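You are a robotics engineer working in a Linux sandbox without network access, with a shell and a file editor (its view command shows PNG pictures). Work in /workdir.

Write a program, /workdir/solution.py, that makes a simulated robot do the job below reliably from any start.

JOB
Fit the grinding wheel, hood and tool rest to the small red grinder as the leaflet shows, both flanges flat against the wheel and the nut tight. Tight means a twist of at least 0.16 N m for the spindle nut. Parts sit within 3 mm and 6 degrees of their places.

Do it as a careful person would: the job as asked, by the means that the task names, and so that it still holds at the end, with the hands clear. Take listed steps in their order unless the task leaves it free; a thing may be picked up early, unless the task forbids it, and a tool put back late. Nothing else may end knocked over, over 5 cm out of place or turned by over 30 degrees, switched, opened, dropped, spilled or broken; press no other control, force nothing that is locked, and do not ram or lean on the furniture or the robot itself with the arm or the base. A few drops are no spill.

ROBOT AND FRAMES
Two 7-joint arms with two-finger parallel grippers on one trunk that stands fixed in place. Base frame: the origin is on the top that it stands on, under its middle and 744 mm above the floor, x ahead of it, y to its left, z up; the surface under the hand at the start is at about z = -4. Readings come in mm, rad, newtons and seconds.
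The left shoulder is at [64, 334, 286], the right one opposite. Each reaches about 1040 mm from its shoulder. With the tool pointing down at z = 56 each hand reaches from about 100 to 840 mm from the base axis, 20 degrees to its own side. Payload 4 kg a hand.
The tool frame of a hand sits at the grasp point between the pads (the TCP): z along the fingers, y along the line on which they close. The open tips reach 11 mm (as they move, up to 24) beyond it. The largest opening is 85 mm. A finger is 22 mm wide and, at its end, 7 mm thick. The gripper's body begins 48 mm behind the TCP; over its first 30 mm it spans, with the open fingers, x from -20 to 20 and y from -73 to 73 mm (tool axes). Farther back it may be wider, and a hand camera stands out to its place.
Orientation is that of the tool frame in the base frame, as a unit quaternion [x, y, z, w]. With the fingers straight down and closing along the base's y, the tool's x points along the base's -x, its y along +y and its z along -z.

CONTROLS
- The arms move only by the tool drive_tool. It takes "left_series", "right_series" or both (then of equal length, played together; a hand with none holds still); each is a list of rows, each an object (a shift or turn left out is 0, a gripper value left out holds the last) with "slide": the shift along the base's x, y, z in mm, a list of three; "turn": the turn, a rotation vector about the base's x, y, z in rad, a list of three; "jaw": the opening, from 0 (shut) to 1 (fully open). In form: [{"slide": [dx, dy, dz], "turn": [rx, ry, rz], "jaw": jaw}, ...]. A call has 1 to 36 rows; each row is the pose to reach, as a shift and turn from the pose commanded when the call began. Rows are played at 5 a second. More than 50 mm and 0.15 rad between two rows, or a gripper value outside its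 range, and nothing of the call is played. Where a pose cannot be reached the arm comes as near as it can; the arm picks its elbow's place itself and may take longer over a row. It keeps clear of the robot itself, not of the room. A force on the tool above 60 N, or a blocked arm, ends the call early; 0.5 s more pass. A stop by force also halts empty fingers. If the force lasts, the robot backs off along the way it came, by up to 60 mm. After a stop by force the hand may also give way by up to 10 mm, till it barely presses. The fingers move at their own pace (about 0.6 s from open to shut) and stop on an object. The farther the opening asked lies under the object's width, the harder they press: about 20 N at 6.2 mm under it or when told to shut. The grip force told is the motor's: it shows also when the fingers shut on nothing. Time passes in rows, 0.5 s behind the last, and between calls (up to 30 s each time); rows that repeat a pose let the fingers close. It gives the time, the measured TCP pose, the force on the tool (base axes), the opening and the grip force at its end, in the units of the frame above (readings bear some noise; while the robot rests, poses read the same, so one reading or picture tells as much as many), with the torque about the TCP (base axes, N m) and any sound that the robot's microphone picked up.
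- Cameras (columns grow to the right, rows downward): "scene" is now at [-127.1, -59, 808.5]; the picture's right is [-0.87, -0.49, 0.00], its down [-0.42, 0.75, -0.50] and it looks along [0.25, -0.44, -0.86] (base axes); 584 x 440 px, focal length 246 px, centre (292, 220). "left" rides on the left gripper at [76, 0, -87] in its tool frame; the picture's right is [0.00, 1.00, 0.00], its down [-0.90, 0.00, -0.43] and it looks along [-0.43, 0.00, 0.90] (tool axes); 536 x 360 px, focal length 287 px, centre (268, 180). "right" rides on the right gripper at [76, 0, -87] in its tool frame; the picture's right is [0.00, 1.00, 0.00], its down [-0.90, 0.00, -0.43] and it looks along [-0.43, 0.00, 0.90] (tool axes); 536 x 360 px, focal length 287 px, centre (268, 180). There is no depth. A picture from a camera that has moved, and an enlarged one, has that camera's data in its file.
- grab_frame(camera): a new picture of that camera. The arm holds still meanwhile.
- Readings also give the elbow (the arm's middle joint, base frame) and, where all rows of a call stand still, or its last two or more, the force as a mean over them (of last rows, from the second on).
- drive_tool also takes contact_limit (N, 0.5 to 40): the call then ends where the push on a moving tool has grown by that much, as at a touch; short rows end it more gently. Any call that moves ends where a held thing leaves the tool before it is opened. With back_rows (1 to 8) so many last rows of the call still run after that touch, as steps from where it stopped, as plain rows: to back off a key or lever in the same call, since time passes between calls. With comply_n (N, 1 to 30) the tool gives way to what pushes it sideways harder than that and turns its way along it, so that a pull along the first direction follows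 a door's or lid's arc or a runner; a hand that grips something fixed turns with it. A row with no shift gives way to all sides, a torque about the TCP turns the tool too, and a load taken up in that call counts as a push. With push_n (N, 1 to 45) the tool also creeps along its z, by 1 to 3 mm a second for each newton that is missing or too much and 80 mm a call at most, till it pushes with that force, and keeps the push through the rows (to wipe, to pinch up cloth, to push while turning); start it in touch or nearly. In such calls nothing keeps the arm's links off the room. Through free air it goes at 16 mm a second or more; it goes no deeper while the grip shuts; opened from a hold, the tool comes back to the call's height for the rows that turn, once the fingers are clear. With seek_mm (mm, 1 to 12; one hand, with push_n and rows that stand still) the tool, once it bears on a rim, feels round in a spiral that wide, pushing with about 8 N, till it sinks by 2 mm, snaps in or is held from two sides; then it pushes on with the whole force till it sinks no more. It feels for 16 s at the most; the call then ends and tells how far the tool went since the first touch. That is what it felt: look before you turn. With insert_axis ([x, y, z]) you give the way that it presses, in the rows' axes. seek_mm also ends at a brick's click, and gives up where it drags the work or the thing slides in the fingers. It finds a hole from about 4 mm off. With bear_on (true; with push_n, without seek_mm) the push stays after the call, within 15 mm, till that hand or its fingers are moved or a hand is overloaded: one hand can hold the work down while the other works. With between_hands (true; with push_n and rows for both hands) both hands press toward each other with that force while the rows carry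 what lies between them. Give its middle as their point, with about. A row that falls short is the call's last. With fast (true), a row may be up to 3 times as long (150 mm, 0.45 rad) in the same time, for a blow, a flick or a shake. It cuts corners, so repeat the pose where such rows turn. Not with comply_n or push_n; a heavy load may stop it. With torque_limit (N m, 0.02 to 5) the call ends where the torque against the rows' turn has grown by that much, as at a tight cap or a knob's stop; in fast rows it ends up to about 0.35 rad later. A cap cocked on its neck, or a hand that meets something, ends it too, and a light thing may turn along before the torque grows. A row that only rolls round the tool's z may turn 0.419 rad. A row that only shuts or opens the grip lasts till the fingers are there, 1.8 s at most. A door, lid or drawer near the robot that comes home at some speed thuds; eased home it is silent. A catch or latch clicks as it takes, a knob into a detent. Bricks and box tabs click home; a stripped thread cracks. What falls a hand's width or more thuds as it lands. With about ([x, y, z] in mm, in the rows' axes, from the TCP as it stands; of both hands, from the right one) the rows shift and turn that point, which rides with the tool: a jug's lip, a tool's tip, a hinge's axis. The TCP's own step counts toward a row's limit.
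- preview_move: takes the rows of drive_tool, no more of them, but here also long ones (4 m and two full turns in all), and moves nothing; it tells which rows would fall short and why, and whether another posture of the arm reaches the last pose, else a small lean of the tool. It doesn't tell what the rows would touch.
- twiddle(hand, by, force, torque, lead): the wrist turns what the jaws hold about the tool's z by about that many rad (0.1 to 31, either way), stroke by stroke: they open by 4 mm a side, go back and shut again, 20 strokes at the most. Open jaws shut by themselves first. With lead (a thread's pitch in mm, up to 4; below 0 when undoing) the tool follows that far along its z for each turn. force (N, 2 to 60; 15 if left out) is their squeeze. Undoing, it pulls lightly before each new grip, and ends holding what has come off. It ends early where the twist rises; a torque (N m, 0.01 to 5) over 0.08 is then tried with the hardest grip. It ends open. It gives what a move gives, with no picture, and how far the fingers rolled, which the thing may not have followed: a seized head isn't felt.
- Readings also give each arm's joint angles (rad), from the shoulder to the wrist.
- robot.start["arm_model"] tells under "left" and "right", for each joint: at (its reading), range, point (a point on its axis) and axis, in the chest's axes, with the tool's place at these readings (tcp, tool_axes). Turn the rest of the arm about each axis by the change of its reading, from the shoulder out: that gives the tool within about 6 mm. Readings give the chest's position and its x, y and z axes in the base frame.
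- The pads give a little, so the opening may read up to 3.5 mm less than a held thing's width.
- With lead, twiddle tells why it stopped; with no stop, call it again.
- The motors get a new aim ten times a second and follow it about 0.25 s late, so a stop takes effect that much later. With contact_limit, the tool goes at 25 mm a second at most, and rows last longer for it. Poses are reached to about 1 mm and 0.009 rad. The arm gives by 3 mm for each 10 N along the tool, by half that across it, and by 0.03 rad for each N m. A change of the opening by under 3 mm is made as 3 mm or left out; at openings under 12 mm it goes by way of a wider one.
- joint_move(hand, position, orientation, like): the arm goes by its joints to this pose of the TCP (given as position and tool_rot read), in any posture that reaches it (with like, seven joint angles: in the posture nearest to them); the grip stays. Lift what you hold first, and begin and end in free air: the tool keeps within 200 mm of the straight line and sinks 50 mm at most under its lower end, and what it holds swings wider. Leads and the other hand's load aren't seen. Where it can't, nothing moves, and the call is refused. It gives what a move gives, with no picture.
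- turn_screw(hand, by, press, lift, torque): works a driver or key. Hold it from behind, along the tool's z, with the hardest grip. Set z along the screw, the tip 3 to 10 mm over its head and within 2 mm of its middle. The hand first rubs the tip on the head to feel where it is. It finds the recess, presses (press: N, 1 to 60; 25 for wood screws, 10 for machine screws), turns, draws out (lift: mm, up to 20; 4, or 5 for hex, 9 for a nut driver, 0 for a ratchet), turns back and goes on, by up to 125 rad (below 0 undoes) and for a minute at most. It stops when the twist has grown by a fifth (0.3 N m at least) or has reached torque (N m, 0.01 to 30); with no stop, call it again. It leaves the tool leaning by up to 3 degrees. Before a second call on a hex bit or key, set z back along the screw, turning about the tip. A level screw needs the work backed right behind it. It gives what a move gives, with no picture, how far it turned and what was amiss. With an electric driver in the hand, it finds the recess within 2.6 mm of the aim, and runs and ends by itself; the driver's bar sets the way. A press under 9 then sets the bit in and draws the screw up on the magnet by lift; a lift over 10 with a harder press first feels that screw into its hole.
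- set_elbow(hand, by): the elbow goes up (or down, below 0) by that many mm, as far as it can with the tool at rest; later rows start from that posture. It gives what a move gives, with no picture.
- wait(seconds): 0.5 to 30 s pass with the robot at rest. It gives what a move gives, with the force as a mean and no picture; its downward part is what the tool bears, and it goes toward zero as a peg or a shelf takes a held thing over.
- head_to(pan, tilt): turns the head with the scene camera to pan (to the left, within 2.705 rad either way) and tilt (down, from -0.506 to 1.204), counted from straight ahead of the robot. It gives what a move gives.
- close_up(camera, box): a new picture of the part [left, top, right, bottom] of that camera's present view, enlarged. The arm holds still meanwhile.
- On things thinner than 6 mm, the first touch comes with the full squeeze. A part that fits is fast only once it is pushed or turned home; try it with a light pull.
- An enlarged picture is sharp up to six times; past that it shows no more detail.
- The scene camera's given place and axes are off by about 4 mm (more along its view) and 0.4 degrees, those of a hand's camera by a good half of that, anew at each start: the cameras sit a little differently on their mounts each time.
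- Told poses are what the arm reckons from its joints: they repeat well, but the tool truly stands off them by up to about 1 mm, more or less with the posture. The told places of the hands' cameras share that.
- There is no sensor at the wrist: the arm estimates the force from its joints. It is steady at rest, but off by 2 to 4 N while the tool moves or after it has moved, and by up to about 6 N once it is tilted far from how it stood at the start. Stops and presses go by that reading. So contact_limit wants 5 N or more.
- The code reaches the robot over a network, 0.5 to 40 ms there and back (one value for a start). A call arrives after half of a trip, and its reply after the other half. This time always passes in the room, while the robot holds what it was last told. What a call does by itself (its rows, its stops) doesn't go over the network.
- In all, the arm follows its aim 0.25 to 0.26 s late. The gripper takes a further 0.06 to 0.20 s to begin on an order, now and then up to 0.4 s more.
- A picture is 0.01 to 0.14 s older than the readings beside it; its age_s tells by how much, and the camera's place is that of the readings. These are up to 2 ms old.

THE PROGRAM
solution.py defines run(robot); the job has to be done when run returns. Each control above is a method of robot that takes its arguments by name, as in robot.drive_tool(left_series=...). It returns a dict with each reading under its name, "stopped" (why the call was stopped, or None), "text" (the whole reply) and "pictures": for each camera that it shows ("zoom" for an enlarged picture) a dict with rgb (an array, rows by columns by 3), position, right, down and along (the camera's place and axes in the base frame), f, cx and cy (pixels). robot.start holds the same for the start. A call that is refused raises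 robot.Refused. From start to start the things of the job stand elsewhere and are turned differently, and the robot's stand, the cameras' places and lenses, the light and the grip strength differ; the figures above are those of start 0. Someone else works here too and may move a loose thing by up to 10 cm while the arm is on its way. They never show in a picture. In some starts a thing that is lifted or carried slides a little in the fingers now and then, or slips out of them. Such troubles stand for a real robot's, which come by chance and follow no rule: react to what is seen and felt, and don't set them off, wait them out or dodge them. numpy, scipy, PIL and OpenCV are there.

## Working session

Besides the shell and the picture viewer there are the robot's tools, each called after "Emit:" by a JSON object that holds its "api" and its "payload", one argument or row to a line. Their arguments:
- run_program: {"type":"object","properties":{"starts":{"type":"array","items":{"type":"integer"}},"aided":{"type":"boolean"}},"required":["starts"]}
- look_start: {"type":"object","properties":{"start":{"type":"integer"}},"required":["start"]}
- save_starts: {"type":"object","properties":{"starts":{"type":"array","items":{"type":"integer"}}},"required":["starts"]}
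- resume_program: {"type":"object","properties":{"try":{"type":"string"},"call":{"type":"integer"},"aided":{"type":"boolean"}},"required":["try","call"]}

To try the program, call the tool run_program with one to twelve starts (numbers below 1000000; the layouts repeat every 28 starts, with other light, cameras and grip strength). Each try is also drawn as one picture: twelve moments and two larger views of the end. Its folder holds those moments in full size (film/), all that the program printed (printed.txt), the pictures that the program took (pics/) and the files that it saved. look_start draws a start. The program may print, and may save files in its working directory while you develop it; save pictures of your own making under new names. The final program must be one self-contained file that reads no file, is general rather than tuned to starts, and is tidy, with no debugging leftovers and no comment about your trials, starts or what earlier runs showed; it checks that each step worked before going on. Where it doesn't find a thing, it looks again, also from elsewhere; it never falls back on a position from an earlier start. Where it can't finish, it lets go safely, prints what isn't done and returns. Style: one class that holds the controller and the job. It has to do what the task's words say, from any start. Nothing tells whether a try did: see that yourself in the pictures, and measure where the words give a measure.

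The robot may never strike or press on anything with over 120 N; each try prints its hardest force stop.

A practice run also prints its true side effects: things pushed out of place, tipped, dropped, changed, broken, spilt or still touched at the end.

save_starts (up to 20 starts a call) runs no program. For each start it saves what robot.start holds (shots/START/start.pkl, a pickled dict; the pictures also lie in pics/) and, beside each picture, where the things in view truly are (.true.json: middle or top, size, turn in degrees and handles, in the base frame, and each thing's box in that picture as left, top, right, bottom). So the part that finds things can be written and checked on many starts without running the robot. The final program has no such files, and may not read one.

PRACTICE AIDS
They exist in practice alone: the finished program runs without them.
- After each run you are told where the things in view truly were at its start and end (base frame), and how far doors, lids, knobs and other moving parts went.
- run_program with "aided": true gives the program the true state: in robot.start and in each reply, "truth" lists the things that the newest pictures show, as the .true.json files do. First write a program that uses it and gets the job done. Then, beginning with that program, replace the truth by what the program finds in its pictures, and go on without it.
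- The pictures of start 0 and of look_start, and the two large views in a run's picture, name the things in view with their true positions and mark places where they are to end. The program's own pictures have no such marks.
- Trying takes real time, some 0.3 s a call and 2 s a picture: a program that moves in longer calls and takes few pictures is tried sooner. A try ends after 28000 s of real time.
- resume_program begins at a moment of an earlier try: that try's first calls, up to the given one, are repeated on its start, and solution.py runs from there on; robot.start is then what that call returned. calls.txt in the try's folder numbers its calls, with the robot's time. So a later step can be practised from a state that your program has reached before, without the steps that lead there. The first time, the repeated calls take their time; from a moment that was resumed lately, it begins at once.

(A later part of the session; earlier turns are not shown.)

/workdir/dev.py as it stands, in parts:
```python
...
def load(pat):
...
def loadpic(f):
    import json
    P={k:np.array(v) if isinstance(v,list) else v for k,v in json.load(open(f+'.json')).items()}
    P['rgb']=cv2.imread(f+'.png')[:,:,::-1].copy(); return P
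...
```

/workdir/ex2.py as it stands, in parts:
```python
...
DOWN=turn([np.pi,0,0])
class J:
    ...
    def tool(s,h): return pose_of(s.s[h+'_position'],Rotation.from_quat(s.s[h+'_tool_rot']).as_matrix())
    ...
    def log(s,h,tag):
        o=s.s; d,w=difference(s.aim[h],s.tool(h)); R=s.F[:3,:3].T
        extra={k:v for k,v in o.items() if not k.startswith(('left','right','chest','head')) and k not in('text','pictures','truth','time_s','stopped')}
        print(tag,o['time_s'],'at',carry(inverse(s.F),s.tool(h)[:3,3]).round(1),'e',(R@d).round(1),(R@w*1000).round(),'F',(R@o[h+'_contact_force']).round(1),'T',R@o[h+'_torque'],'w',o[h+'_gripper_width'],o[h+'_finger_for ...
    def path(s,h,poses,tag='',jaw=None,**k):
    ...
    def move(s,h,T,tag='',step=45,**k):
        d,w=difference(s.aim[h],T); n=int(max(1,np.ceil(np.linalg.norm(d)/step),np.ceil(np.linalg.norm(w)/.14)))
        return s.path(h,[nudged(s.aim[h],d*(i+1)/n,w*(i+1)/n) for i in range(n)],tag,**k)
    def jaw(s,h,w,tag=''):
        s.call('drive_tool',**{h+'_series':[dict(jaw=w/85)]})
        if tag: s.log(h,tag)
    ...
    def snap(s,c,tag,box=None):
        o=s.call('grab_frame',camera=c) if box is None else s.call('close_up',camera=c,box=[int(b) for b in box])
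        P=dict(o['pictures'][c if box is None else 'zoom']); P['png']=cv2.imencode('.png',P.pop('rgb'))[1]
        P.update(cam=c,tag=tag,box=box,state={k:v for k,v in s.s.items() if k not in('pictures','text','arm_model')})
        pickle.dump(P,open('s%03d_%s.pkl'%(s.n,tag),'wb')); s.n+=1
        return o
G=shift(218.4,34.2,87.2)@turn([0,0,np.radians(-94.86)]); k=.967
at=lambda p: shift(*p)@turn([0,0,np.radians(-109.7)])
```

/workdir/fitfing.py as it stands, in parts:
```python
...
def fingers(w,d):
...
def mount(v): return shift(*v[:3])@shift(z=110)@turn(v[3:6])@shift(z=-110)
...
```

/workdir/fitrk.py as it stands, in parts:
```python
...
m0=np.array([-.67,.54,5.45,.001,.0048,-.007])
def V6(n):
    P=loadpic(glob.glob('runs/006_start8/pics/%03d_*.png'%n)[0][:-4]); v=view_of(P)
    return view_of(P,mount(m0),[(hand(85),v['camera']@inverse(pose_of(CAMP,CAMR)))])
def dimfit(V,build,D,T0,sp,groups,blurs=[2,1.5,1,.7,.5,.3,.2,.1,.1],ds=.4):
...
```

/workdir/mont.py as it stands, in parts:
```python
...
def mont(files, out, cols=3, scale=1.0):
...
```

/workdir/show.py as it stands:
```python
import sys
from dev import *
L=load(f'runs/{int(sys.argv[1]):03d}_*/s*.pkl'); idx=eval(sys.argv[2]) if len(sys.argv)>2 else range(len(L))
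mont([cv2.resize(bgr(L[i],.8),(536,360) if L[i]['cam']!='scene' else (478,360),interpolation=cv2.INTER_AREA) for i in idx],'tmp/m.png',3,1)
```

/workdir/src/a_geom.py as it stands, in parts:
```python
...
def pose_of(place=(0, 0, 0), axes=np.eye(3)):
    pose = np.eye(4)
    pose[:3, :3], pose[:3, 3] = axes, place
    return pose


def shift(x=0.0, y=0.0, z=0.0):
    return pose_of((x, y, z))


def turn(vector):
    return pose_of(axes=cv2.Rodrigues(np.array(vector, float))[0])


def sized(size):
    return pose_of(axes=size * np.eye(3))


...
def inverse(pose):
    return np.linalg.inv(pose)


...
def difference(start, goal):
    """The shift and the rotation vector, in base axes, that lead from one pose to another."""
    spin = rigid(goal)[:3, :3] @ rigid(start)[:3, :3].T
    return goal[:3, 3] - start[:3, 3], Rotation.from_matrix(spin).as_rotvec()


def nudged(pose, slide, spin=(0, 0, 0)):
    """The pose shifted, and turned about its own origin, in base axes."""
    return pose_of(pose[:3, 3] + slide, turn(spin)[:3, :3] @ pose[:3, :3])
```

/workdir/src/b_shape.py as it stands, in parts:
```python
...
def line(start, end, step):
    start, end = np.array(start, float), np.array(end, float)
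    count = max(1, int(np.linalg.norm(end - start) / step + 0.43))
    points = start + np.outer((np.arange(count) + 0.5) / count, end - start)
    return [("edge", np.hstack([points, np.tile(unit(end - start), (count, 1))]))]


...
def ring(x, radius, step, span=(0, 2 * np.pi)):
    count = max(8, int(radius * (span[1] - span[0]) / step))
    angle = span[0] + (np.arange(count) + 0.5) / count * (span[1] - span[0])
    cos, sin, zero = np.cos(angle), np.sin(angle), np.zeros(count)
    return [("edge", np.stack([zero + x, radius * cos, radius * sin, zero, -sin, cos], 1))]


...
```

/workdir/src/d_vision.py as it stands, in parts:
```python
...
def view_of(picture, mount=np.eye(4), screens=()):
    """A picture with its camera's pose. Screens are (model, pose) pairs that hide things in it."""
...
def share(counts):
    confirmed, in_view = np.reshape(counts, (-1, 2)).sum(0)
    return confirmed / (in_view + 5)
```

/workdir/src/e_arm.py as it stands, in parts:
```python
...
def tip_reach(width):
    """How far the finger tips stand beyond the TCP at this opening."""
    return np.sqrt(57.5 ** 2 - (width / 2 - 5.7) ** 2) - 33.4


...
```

View /workdir/tmp/m.png

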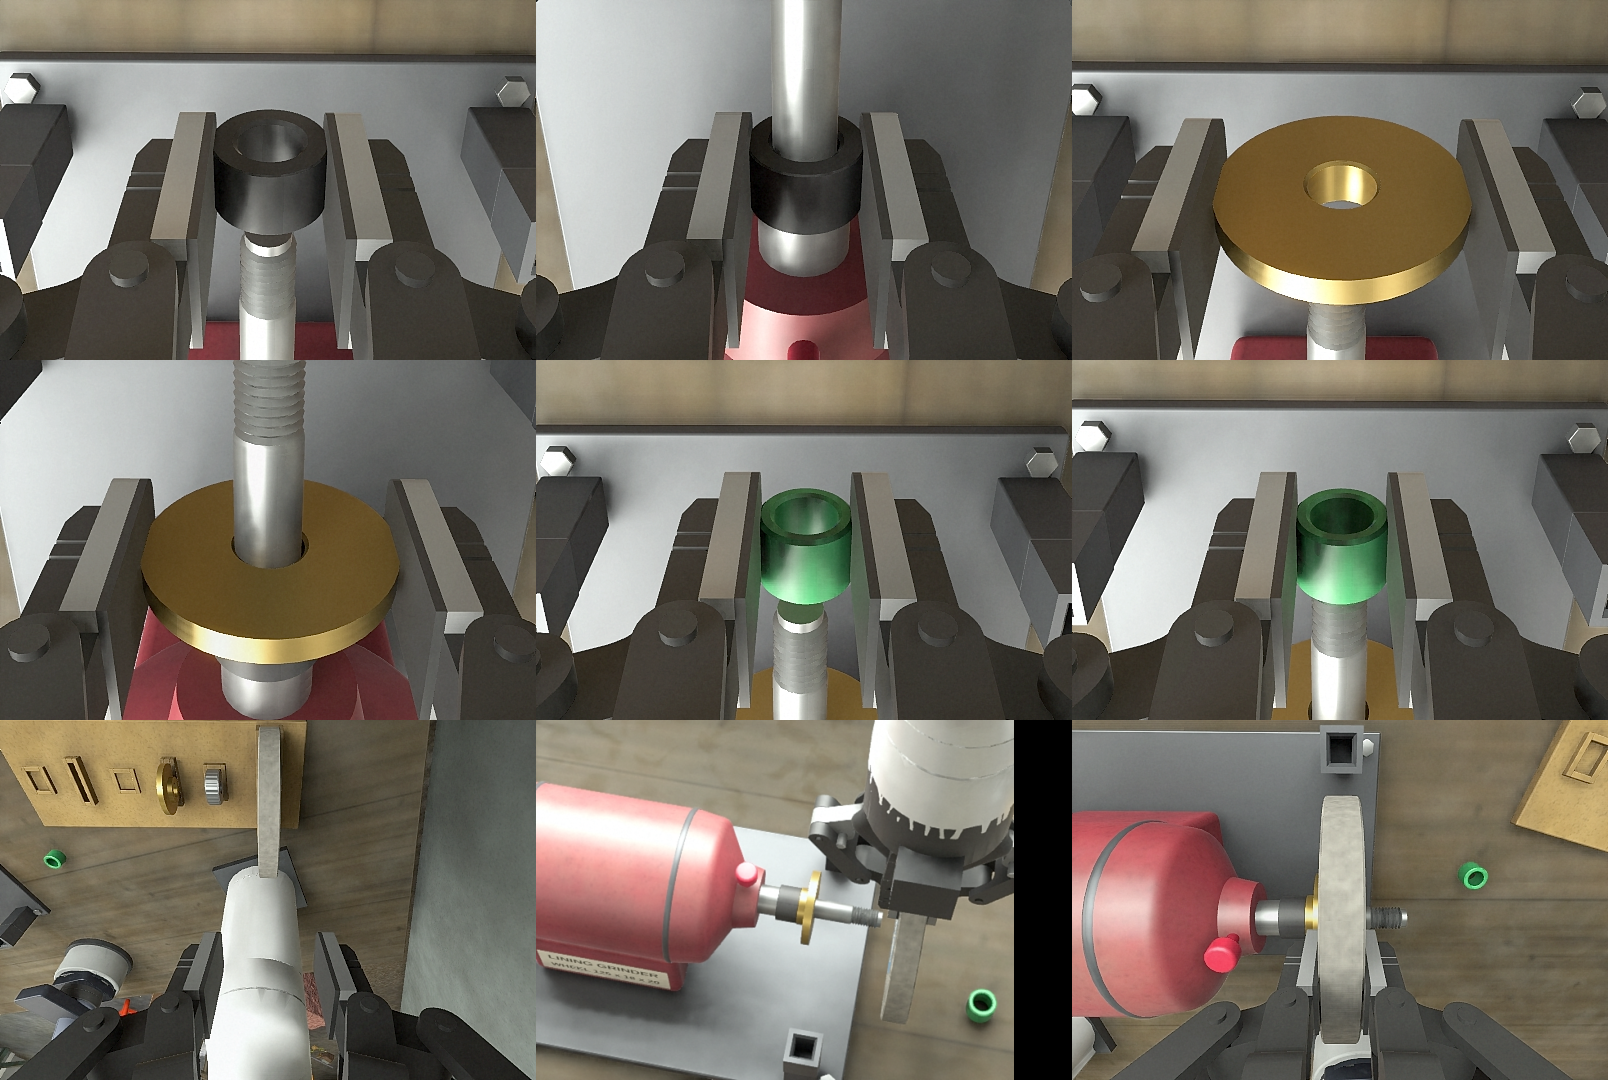

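```bash
cd /workdir; grep -n " 65.5 s" runs/010_start8/calls.txt; sed -i "s/('left','right','chest','head')/('left','right','chest','head','stopped')/; s/o\['stopped'\] or '',extra/(o['stopped'] or '')[:110],extra/" ex2.py
cat > ex1.py <<'E'
def run(robot):
    j=J(robot); h='right'; j.F=G
    g=shift(5)@DOWN@shift(z=3-tip_reach(19)); j.F=G@shift(5+7.6,0,g[2,3])
    for y,z in [(0,0),(0,.8),(0,1.6),(0,2.4),(0,-.8),(0,-1.6),(0,-2.4),(.8,0),(1.6,0),(2.4,0),(-.8,0),(-1.6,0),(-2.4,0),(0,0)]:
        j.move(h,G@shift(68+7.6,y,z)@g)
        j.move(h,G@shift(59.5+7.6,y,z)@g,f'{y},{z}',step=1)
        j.move(h,G@shift(68+7.6,y,z)@g,step=5)
    j.snap(h,'b',[148,160,388,320])
E
cat src/a_geom.py src/e_arm.py ex2.py ex1.py > solution.py
```

```text
36:36 65.5 s drive_tool
37:37 65.5 s close_up
```

Emit:
{"api": "resume_program", "payload": {
  "try": "010_start8",
  "call": 36
}}

```text
start 8: the program ran to its end; ended at 122 s after 43 calls; force stops 0; side effects: wf bush is still touched; picture: runs/011_start8/film.png
truly, at the start (base frame, mm): spacer collar middle [278.0, -172.0, 12.0], turned -20.0 degrees; wheel flange middle [264.0, -210.0, 24.0], turned 160.0 degrees; reducing bush middle [248.0, -253.0, 10.0], turned -20.0 degrees; grinding wheel middle [199.0, -390.0, 61.0], turned -20.0 degrees; wheel flange middle [231.0, -301.0, 24.0], turned -20.0 degrees; tool rest middle [282.0, 304.0, 30.0], turned 147.0 degrees; wheel hood middle [256.0, 396.0, 61.0], turned -131.0 degrees; spindle nut middle [217.0, -340.0, 17.0], turned -20.0 degrees; leaflet middle [520.0, 21.0, 121.0], turned -87.0 degrees; wheel rack middle [237.0, -285.0, 7.0], turned -110.0 degrees; peg holder middle [267.0, 317.0, 8.0], turned -131.0 degrees
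truly, at the end (base frame, mm): spacer collar middle [219.0, 28.0, 88.0], turned -5.0 degrees; wheel flange middle [218.0, 17.0, 88.0], turned 175.0 degrees; reducing bush middle [212.0, -40.0, 87.0], turned -5.0 degrees; grinding wheel middle [199.0, -390.0, 61.0], turned -20.0 degrees; wheel flange middle [231.0, -301.0, 24.0], turned -20.0 degrees; tool rest middle [282.0, 304.0, 30.0], turned 147.0 degrees; wheel hood middle [256.0, 396.0, 61.0], turned -131.0 degrees; spindle nut middle [217.0, -340.0, 17.0], turned -20.0 degrees; wheel rack middle [237.0, -285.0, 7.0], turned -110.0 degrees; leaflet middle [520.0, 21.0, 121.0], turned -87.0 degrees; peg holder middle [267.0, 317.0, 8.0], turned -131.0 degrees; burnt clutch shoe middle [368.0, 531.0, 1.0], turned -88.0 degrees; burnt clutch shoe middle [375.0, 606.0, 1.0], turned -95.0 degrees
0,0 68.5 at [58.9  0.2  0.4] e [-0.6  0.2  0.4] [ 7.  2. -3.] F [ 0.4 -0.5  2.3] T [0.07 0.47 0.04] w 18.4 35.8  
0,0.8 72.5 at [59.1  0.6  1.2] e [-0.4  0.6  0.4] [ 4.  2. -1.] F [-0.8  0.2  2. ] T [0.04 0.   0.11] w 18.4 35.6  
0,1.6 76.5 at [59.2  0.3  1.9] e [-0.3  0.3  0.3] [ 7.  2. -1.] F [ 0.1 -1.  -0.3] T [ 0.08  0.35 -0.03] w 18.4 36.1  
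0,2.4 80.5 at [59.3  0.6  1.9] e [-0.2  0.6 -0.5] [ 7. -1. -1.] F [ 2.9  1.4 -1.7] T [0.21 0.36 0.21] w 18.4 35.9  
0,-0.8 84.5 at [62.9  0.2  0.2] e [3.4 0.2 1. ] [ 5. -7. -4.] F [ 8.2 -0.4  3.4] T [0.24 0.36 0.19] w 18.4 35.5  
0,-1.6 88.5 at [63.6  0.3 -0.4] e [4.1 0.3 1.2] [ 6. -5. -4.] F [10.   0.5  6.3] T [-0.02  0.32 -0.05] w 18.4 35.7  
0,-2.4 92.6 at [64.5  0.2 -2.4] e [5.  0.2 0. ] [ 3. -8. -4.] F [ 8.3 -1.8  2.8] T [0.35 0.02 0.11] w 18.4 35.8  
0.8,0 96.6 at [58.9  1.2  0.6] e [-0.6  0.4  0.6] [ 7.  2. -1.] F [ 0.9 -0.6 -0.8] T [0.04 0.24 0.14] w 18.4 35.8  
1.6,0 100.6 at [58.8  1.2  0.5] e [-0.7 -0.4  0.5] [ 4.  2. -1.] F [ 2.9 -0.9  3.3] T [0.2  0.47 0.06] w 18.4 36.0  
2.4,0 104.6 at [63.1  1.2  0.7] e [ 3.6 -1.2  0.7] [  2. -10.   1.] F [ 8.9 -4.5  6.4] T [0.15 0.27 0.25] w 18.4 35.7  
-0.8,0 108.6 at [59.  -0.3  0.9] e [-0.5  0.5  0.9] [ 7.  2. -1.] F [ 2.3 -0.4  2.5] T [ 0.22  0.56 -0.02] w 18.4 35.7  
-1.6,0 112.6 at [59.  -0.3  1.2] e [-0.5  1.3  1.2] [ 7.  2. -1.] F [0.1 0.6 0.2] T [0.5  0.31 0.09] w 18.4 35.8  
-2.4,0 116.6 at [64.2 -2.6  0. ] e [ 4.7 -0.2  0. ] [ 3. -8. -1.] F [9.5 0.5 4.7] T [0.33 0.31 0.05] w 18.4 35.7  
0,0 120.6 at [59.2 -0.1  0.6] e [-0.3 -0.1  0.6] [4. 2. 4.] F [ 0.3 -2.5  2.2] T [0.45 0.3  0.13] w 18.4 35.5
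```

```bash
cd /workdir; cat > ex1.py <<'E'
def run(robot):
    j=J(robot); h='right'; j.F=G
    def enter(g,x0,x1,name):
        for y,z in [(0,.8),(0,-.5),(0,2),(1.5,.8),(-1.5,.8)]:
            j.move(h,G@shift(x0+6,y,z)@g); j.move(h,G@shift(x0-4,y,z)@g,name+' try',step=1.5)
            if np.linalg.norm(difference(j.aim[h],j.tool(h))[0])<2.2: break
        j.move(h,G@shift(x1-3,y,z)@g,name+' home',step=3)
    g=shift(5)@DOWN@shift(z=3-tip_reach(19))
    enter(g,62.4+7.6,31.3*k,'bush'); j.jaw(h,29); j.move(h,nudged(j.aim[h],[0,0,80]))
    g=shift(z=40)@DOWN@turn([0,0,-np.pi/2])@shift(z=-tip_reach(15)+12); T=at([199,-390,61])@turn([-.3,0,0])@g
    j.move(h,nudged(T,[0,0,130]),jaw=40); j.move(h,nudged(T,[0,0,50])); j.move(h,T,contact_limit=8)
    j.jaw(h,0); j.move(h,nudged(T,[0,0,30]),step=10); j.move(h,nudged(T,[0,0,110]))
    j.move(h,G@shift(95,0,80)@g);j.move(h,G@shift(80)@g); j.snap(h,'wheel',[50,40,486,340])
    enter(g,39.1*k+7.7,31.5*k,'wheel')
    j.jaw(h,26); j.move(h,nudged(j.aim[h],[0,0,80]))
    def pick(name,p,dia,off,over,roll):
        g=shift(off)@DOWN@shift(z=over-tip_reach(dia)); T=at(p)@turn([roll,0,0])@g
        j.move(h,nudged(T,[0,0,130]),jaw=dia+10); j.move(h,nudged(T,[0,0,40])); j.snap(h,name); j.snap(h,name,[148,100,388,260]); j.move(h,T,name+' down',contact_limit=8)
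        j.jaw(h,0,'grip'); j.move(h,nudged(T,[0,0,20]),step=10); j.move(h,nudged(T,[0,0,130]))
        j.move(h,G@shift(95,0,40)@g);j.move(h,G@shift(80)@g); j.snap(h,name,[148,160,388,320])
        return g
    g=pick('fl2',[231.8,-298.9,23.5],46.4,9,9,-.3)
    enter(g,62.4+2.4,42*k,'fl2'); j.snap(h,'fl2',[148,160,388,320])
    j.jaw(h,56); j.move(h,nudged(j.aim[h],G[:3,0]*4)); j.move(h,nudged(j.aim[h],[0,0,80]))
    g=pick('nut',[217.1,-340.2,17.3],32.5,3,8,-.35)
    j.move(h,G@shift(62.4+6.3-4,0,.5)@g,'nut on',step=1.5); j.snap(h,'nut',[148,160,388,320])
    for i in range(1,5):
        j.move(h,G@shift(62.4+6.3-4,0,.5)@turn([-.14*i,0,0])@g,'turn')
    j.snap(h,'nut',[148,160,388,320]); j.snap(h,'end')
E
cat src/a_geom.py src/e_arm.py ex2.py ex1.py > solution.py
```

```text
(no output)
```

Emit:
{"api": "resume_program", "payload": {
  "try": "010_start8",
  "call": 36
}}

```text
start 8: the program ran to its end; ended at 142 s after 56 calls; force stops 0; side effects: wf nut is still touched; picture: runs/012_start8/film.png
truly, at the start (base frame, mm): spacer collar middle [278.0, -172.0, 12.0], turned -20.0 degrees; wheel flange middle [264.0, -210.0, 24.0], turned 160.0 degrees; reducing bush middle [248.0, -253.0, 10.0], turned -20.0 degrees; grinding wheel middle [199.0, -390.0, 61.0], turned -20.0 degrees; wheel flange middle [231.0, -301.0, 24.0], turned -20.0 degrees; tool rest middle [282.0, 304.0, 30.0], turned 147.0 degrees; wheel hood middle [256.0, 396.0, 61.0], turned -131.0 degrees; spindle nut middle [217.0, -340.0, 17.0], turned -20.0 degrees; leaflet middle [520.0, 21.0, 121.0], turned -87.0 degrees; wheel rack middle [237.0, -285.0, 7.0], turned -110.0 degrees; peg holder middle [267.0, 317.0, 8.0], turned -131.0 degrees
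truly, at the end (base frame, mm): spacer collar middle [219.0, 28.0, 88.0], turned -5.0 degrees; grinding wheel middle [216.0, 4.0, 87.0], turned -5.0 degrees; wheel flange middle [215.0, -10.0, 88.0], turned -5.0 degrees; tool rest middle [282.0, 304.0, 30.0], turned 147.0 degrees; wheel hood middle [256.0, 396.0, 61.0], turned -131.0 degrees; spindle nut middle [209.0, -35.0, 85.0], turned -5.0 degrees; wheel rack middle [235.0, -285.0, 7.0], turned -110.0 degrees; leaflet middle [520.0, 21.0, 121.0], turned -87.0 degrees; peg holder middle [267.0, 317.0, 8.0], turned -131.0 degrees; burnt clutch shoe middle [368.0, 531.0, 1.0], turned -88.0 degrees; relined clutch shoe middle [224.0, 542.0, 1.0], turned -99.0 degrees; burnt clutch shoe middle [375.0, 606.0, 1.0], turned -95.0 degrees
bush try 68.1 at [70.6 -0.  22.6] e [-0.4 -0.   0.8] [ 7.  2. -3.] F [-0.4  0.1  0.7] T [ 0.07  0.31 -0.04] w 18.4 35.8  
bush home 71.2 at [35.4  0.3 22. ] e [3.1 0.3 0.2] [ 6. -5. -1.] F [ 5.  -0.4  4.5] T [0.18 0.15 0.16] w 18.4 35.6  
wheel try 89.5 at [41.3 -0.2 53.1] e [-0.2 -0.2  0.2] [-6.  6.  3.] F [ 0.6 -0.3 -5.4] T [0.12 0.15 0.2 ] w 15.6 35.6  
wheel home 91.0 at [29.6  0.1 53.4] e [2.1 0.1 0.5] [-8. -2.  1.] F [ 5.4 -2.  -1.7] T [ 0.26  0.13 -0.09] w 15.6 36.1  
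fl2 down 100.2 at [339.8  43.2 -51.4] e [-0.6  0.4  0.5] [2. 1. 2.] F [ 0.4 -2.5  2.6] T [0.49 0.19 0.11] w 56.4 0.0  
grip 105.8 at [340.1  45.6 -51. ] e [-0.3  2.8  0.9] [ 9. -3.  4.] F [-0.2  1.2  3.1] T [0.57 0.06 0.14] w 48.0 35.7  
fl2 try 113.5 at [69.   0.5 13.8] e [-0.8  0.5  0.6] [4. 2. 4.] F [1.1 1.1 2.1] T [-0.09  0.31  0.13] w 46.0 36.0  
fl2 home 115.7 at [50.2  0.7 14.2] e [3.6 0.7 1. ] [3. 0. 1.] F [10.6 -0.9  4.8] T [0.21 0.45 0.16] w 46.0 35.8  
nut down 124.1 at [377.1  34.5 -55.1] e [-0.3 -0.2  0.6] [ 4.  2. -0.] F [-0.9 -2.2  0.2] T [0.49 0.08 0.16] w 42.8 0.0  
grip 129.6 at [377.6  36.7 -54.6] e [0.3 2.1 1.1] [ 7. -1. -4.] F [-0.4  1.   1.4] T [ 0.71 -0.01  0.11] w 34.8 36.2  
nut on 138.8 at [73.2 -0.5 15.9] e [ 5.5 -0.5  0.3] [ -1. -13.  -4.] F [12.2 -1.7  3. ] T [0.29 0.17 0.06] w 32.0 35.6  
turn 139.8 at [73.1  1.1 15.9] e [ 5.4 -1.   0.4] [ 1. -9. -1.] F [13.2 -3.   2.1] T [0.28 0.06 0.25] w 32.0 36.0  
turn 140.5 at [73.2  2.6 14.9] e [ 5.5 -1.6 -0.1] [  4. -10.   1.] F [13.1 -3.6  1.5] T [ 0.46 -0.01  0.25] w 32.0 36.1  
turn 141.4 at [73.2  4.7 13.8] e [ 5.5 -1.5 -0.5] [ -3. -11.   2.] F [13.7 -4.5  2.7] T [ 0.6  -0.01  0.19] w 32.0 35.8  
turn 142.3 at [73.3  6.2 13.1] e [ 5.6 -1.8 -0.2] [ -3. -11.   2.] F [14.7 -3.6  2. ] T [ 0.36 -0.02  0.33] w 32.0 35.4
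```

```bash
cd /workdir; python3 show.py 12 "[0,1,2,3,4,6,7,8,9]"; tail -8 runs/012_start8/calls.txt
```

```text
85 138.8 s drive_tool
86 138.9 s close_up
87 139.8 s drive_tool
88 140.5 s drive_tool
89 141.4 s drive_tool
90 142.3 s drive_tool
91 142.3 s close_up
92 142.4 s grab_frame
```

View /workdir/tmp/m.png

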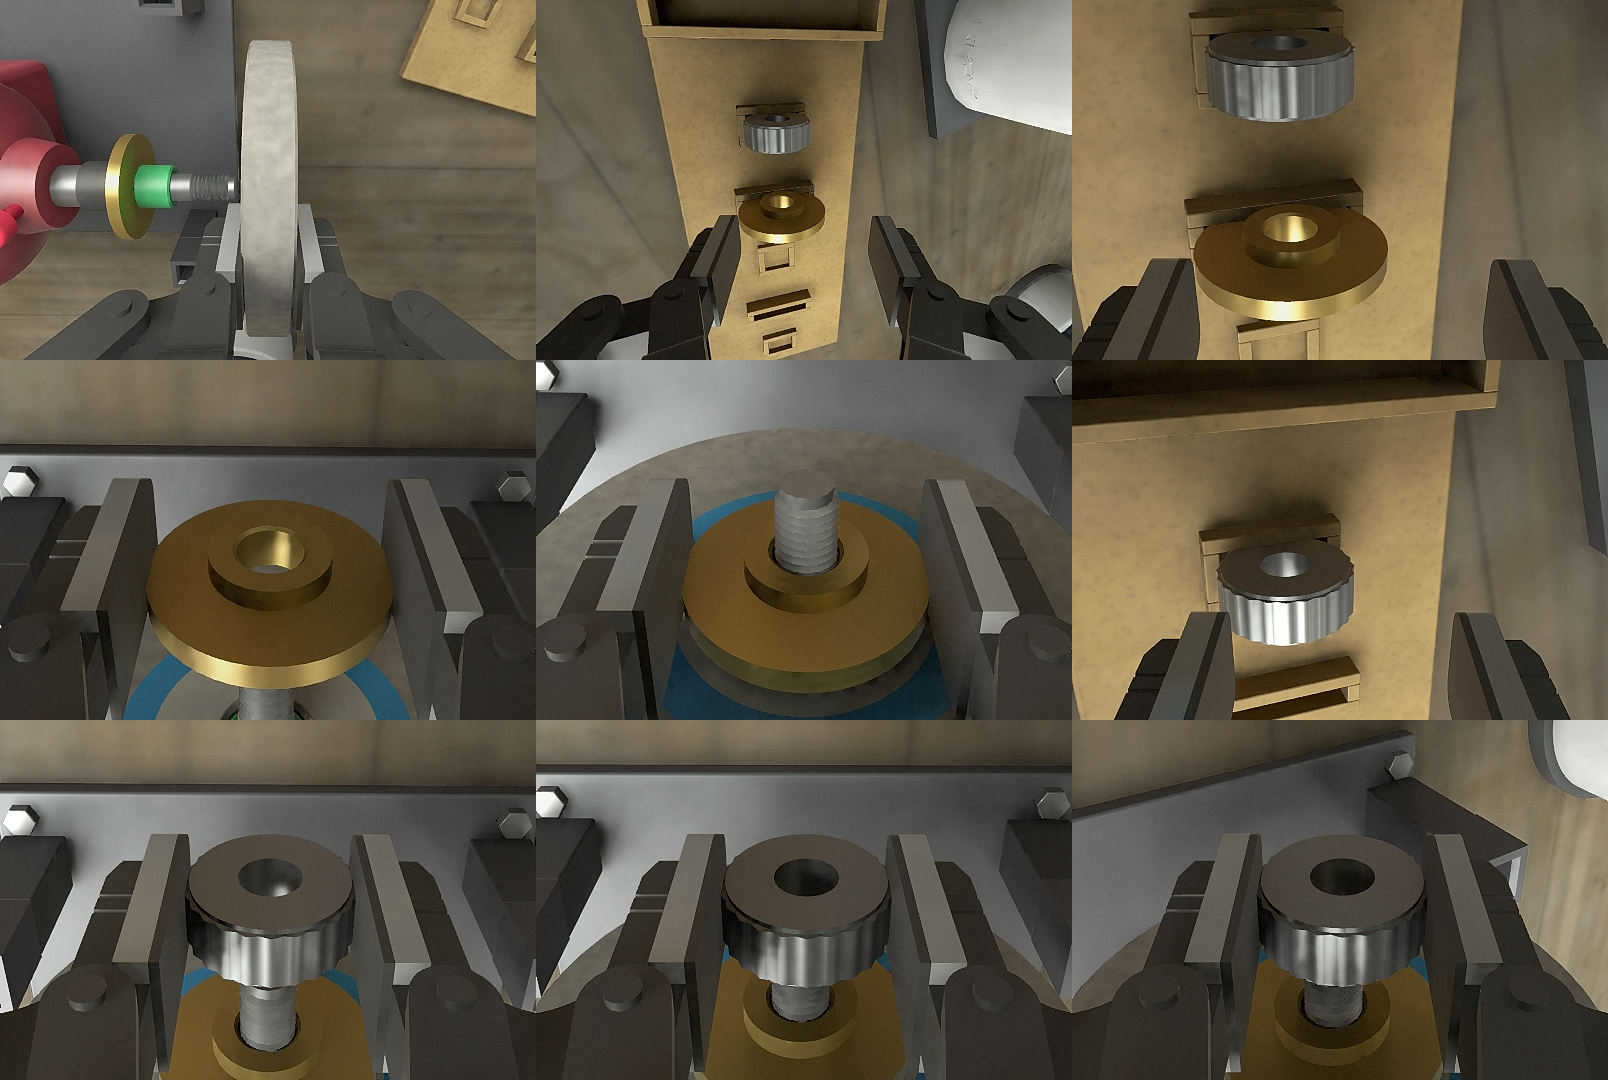

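```bash
cd /workdir; cat > fithd.py <<'E'
from fitrk import *
import fitrk
fd=[.03,.29,.04,-.25,0,.03]
V=[view_of(loadpic('runs/006_start8/pics/%03d_left'%n)) for n in (23,28,33)]
st=pickle.load(open('shots/8/start.pkl','rb')); CT=inverse(pose_of(st['left_position'],Rot.from_quat(st['left_tool_rot']).as_matrix()))@view_of(st['pictures']['left'])['camera']
x,c=fit(lambda x:[(dict(v,camera=CT@mount(x)),fingers(85.2,fd),np.eye(4)) for v in V],[3,3,4,.005,.005,.005],[3,2,1.5,1,.5,.3,.2,.1])
print(x[:3],x[3:]*1000,share(c)); fitrk.m0[:]=x
def hood(d):
    a0,a1=d.a0/70,d.a1/70; st=3
    p=ring(-d.h,d.R,st,(a0,a1))+ring(d.h2,d.R,st,(a0,a1))+ring(-d.h,d.ri,st,(a0,a1))
    for a in (a0,a1):
        u=np.array([0,np.cos(a),np.sin(a)]); p+=line(u*d.R-X*d.h,u*d.R+X*d.h2,st)+line(u*d.R-X*d.h,u*d.ri-X*d.h,st)
    p+=box((-d.p,d.y-d.p,-32),(d.p,d.y+d.p,d.t),2)
    A=np.linspace(a0,a1,17)
    for b0,b1 in zip(A,A[1:]):
        m=(b0+b1)/2; u=np.array([0,np.cos(m),np.sin(m)])
        for ri,x1 in ((d.R-3,d.h2),(d.ri+.3,-d.h+2)):
            p+=[('solid',np.array([[*u,d.R-.25],[*-u,-ri],[-1,0,0,d.h],[1,0,0,x1],[0,np.sin(b0-.002),-np.cos(b0-.002),0] if b0>a0 else [0,np.sin(b0),-np.cos(b0),0],[0,-np.sin(b1),np.cos(b1),0]]))]
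    return p
T=shift(256,396,61)@turn([0,0,np.radians(-131)])@turn([np.radians(2.5),0,0])@sized(.967)@shift(0,-23.3,-8.7)
ims=dimfit([V6(25),V6(30),V6(35),V6(34)],hood,dict(a0=0,a1=152,h=16,h2=16,R=73,ri=52,p=6,y=82.5,t=18),T,[2,2,2,.03,.03,.03],[0,1,2,2],blurs=[3,2,1.5,2.5,2,1.5,1,.7,.5,.3,.2,.1,.1],ds=1.5)
def rest(d):
    return box((-d.a,-d.b,-d.t),(d.a,d.b,0),2)+box((-d.a,-d.b,0),(d.a,-d.b+d.l,d.lh),2)+box((-d.p,d.o-d.p,-d.L),(d.p,d.o+d.p,-d.t),2)
T=shift(282,304,30+23)@turn([0,0,np.radians(147)])@sized(.967)
ims+=dimfit([V6(24),V6(29),V6(34),V6(35)],rest,dict(a=24,b=16.2,t=8,l=3,lh=5,p=6,o=0,L=54),T,[2,2,2,.003,.003,.03],[0,1,2,2],blurs=[3,2,1.5,1.5,1,.7,.5,.3,.2,.1,.1],ds=1)
mont([ims[i] for i in (1,2,3,4,5,6)],'tmp/m.png',3)
E
python3 fithd.py
```

```text
Traceback (most recent call last):
  File "/workdir/fithd.py", line 6, in <module>
    x,c=fit(lambda x:[(dict(v,camera=CT@mount(x)),fingers(85.2,fd),np.eye(4)) for v in V],[3,3,4,.005,.005,.005],[3,2,1.5,1,.5,.3,.2,.1])
        ~~~^^^^^^^^^^^^^^^^^^^^^^^^^^^^^^^^^^^^^^^^^^^^^^^^^^^^^^^^^^^^^^^^^^^^^^^^^^^^^^^^^^^^^^^^^^^^^^^^^^^^^^^^^^^^^^^^^^^^^^^^^^^^^^
  File "/workdir/src/d_vision.py", line 91, in fit
    probes = [probe(view, model, pose, 3 * blur) for view, model, pose in scene(values)]
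                                                                          ~~~~~^^^^^^^^
  File "/workdir/fithd.py", line 6, in <lambda>
    x,c=fit(lambda x:[(dict(v,camera=CT@mount(x)),fingers(85.2,fd),np.eye(4)) for v in V],[3,3,4,.005,.005,.005],[3,2,1.5,1,.5,.3,.2,.1])
                                                  ^^^^^^^
NameError: name 'fingers' is not defined
```

View /workdir/tmp/m.png

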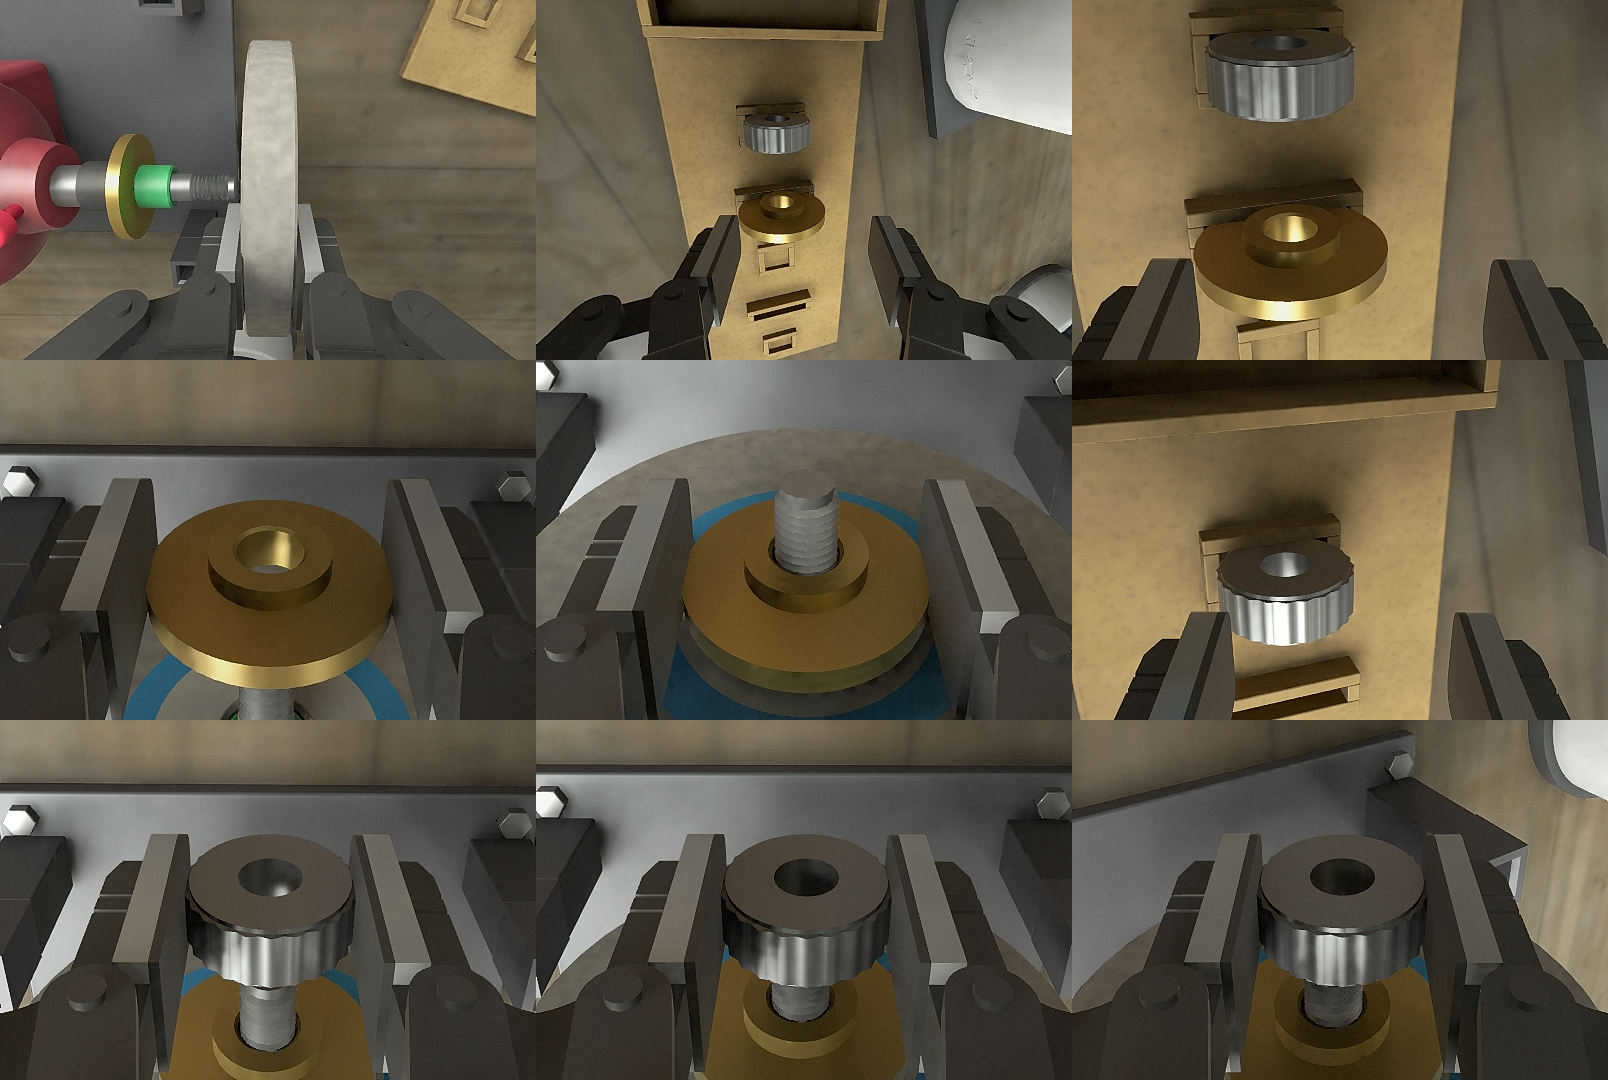

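```bash
cd /workdir; rm tmp/m.png; sed -i '2i from fitfing import fingers' fithd.py; python3 fithd.py
```

```text
[-2.35  2.43 -7.4 ] [-5.44 -2.03  1.77] 0.8429039631414851
[239.65 411.21  50.45] -130.8 [-0.29 -0.2 ] {'a0': 1.24, 'a1': 152.32, 'h': 16.13, 'h2': 16.03, 'R': 74.03, 'ri': 56.77, 'p': 6.16, 'y': 82.55, 't': 13.15} [-0.27  0.28  1.18  0.13 -0.02 -0.01] [0.67 0.87 0.85 0.75]
[282.3  303.59  51.74] 146.6 [-0.34 -0.23] {'a': 23.88, 'b': 15.99, 't': 9.76, 'l': 2.74, 'lh': 4.76, 'p': 5.97, 'o': 0.69, 'L': 52.26} [-0.25  0.84  0.53  0.23  0.18 -0.45] [0.54 0.74 0.81 0.87]
```

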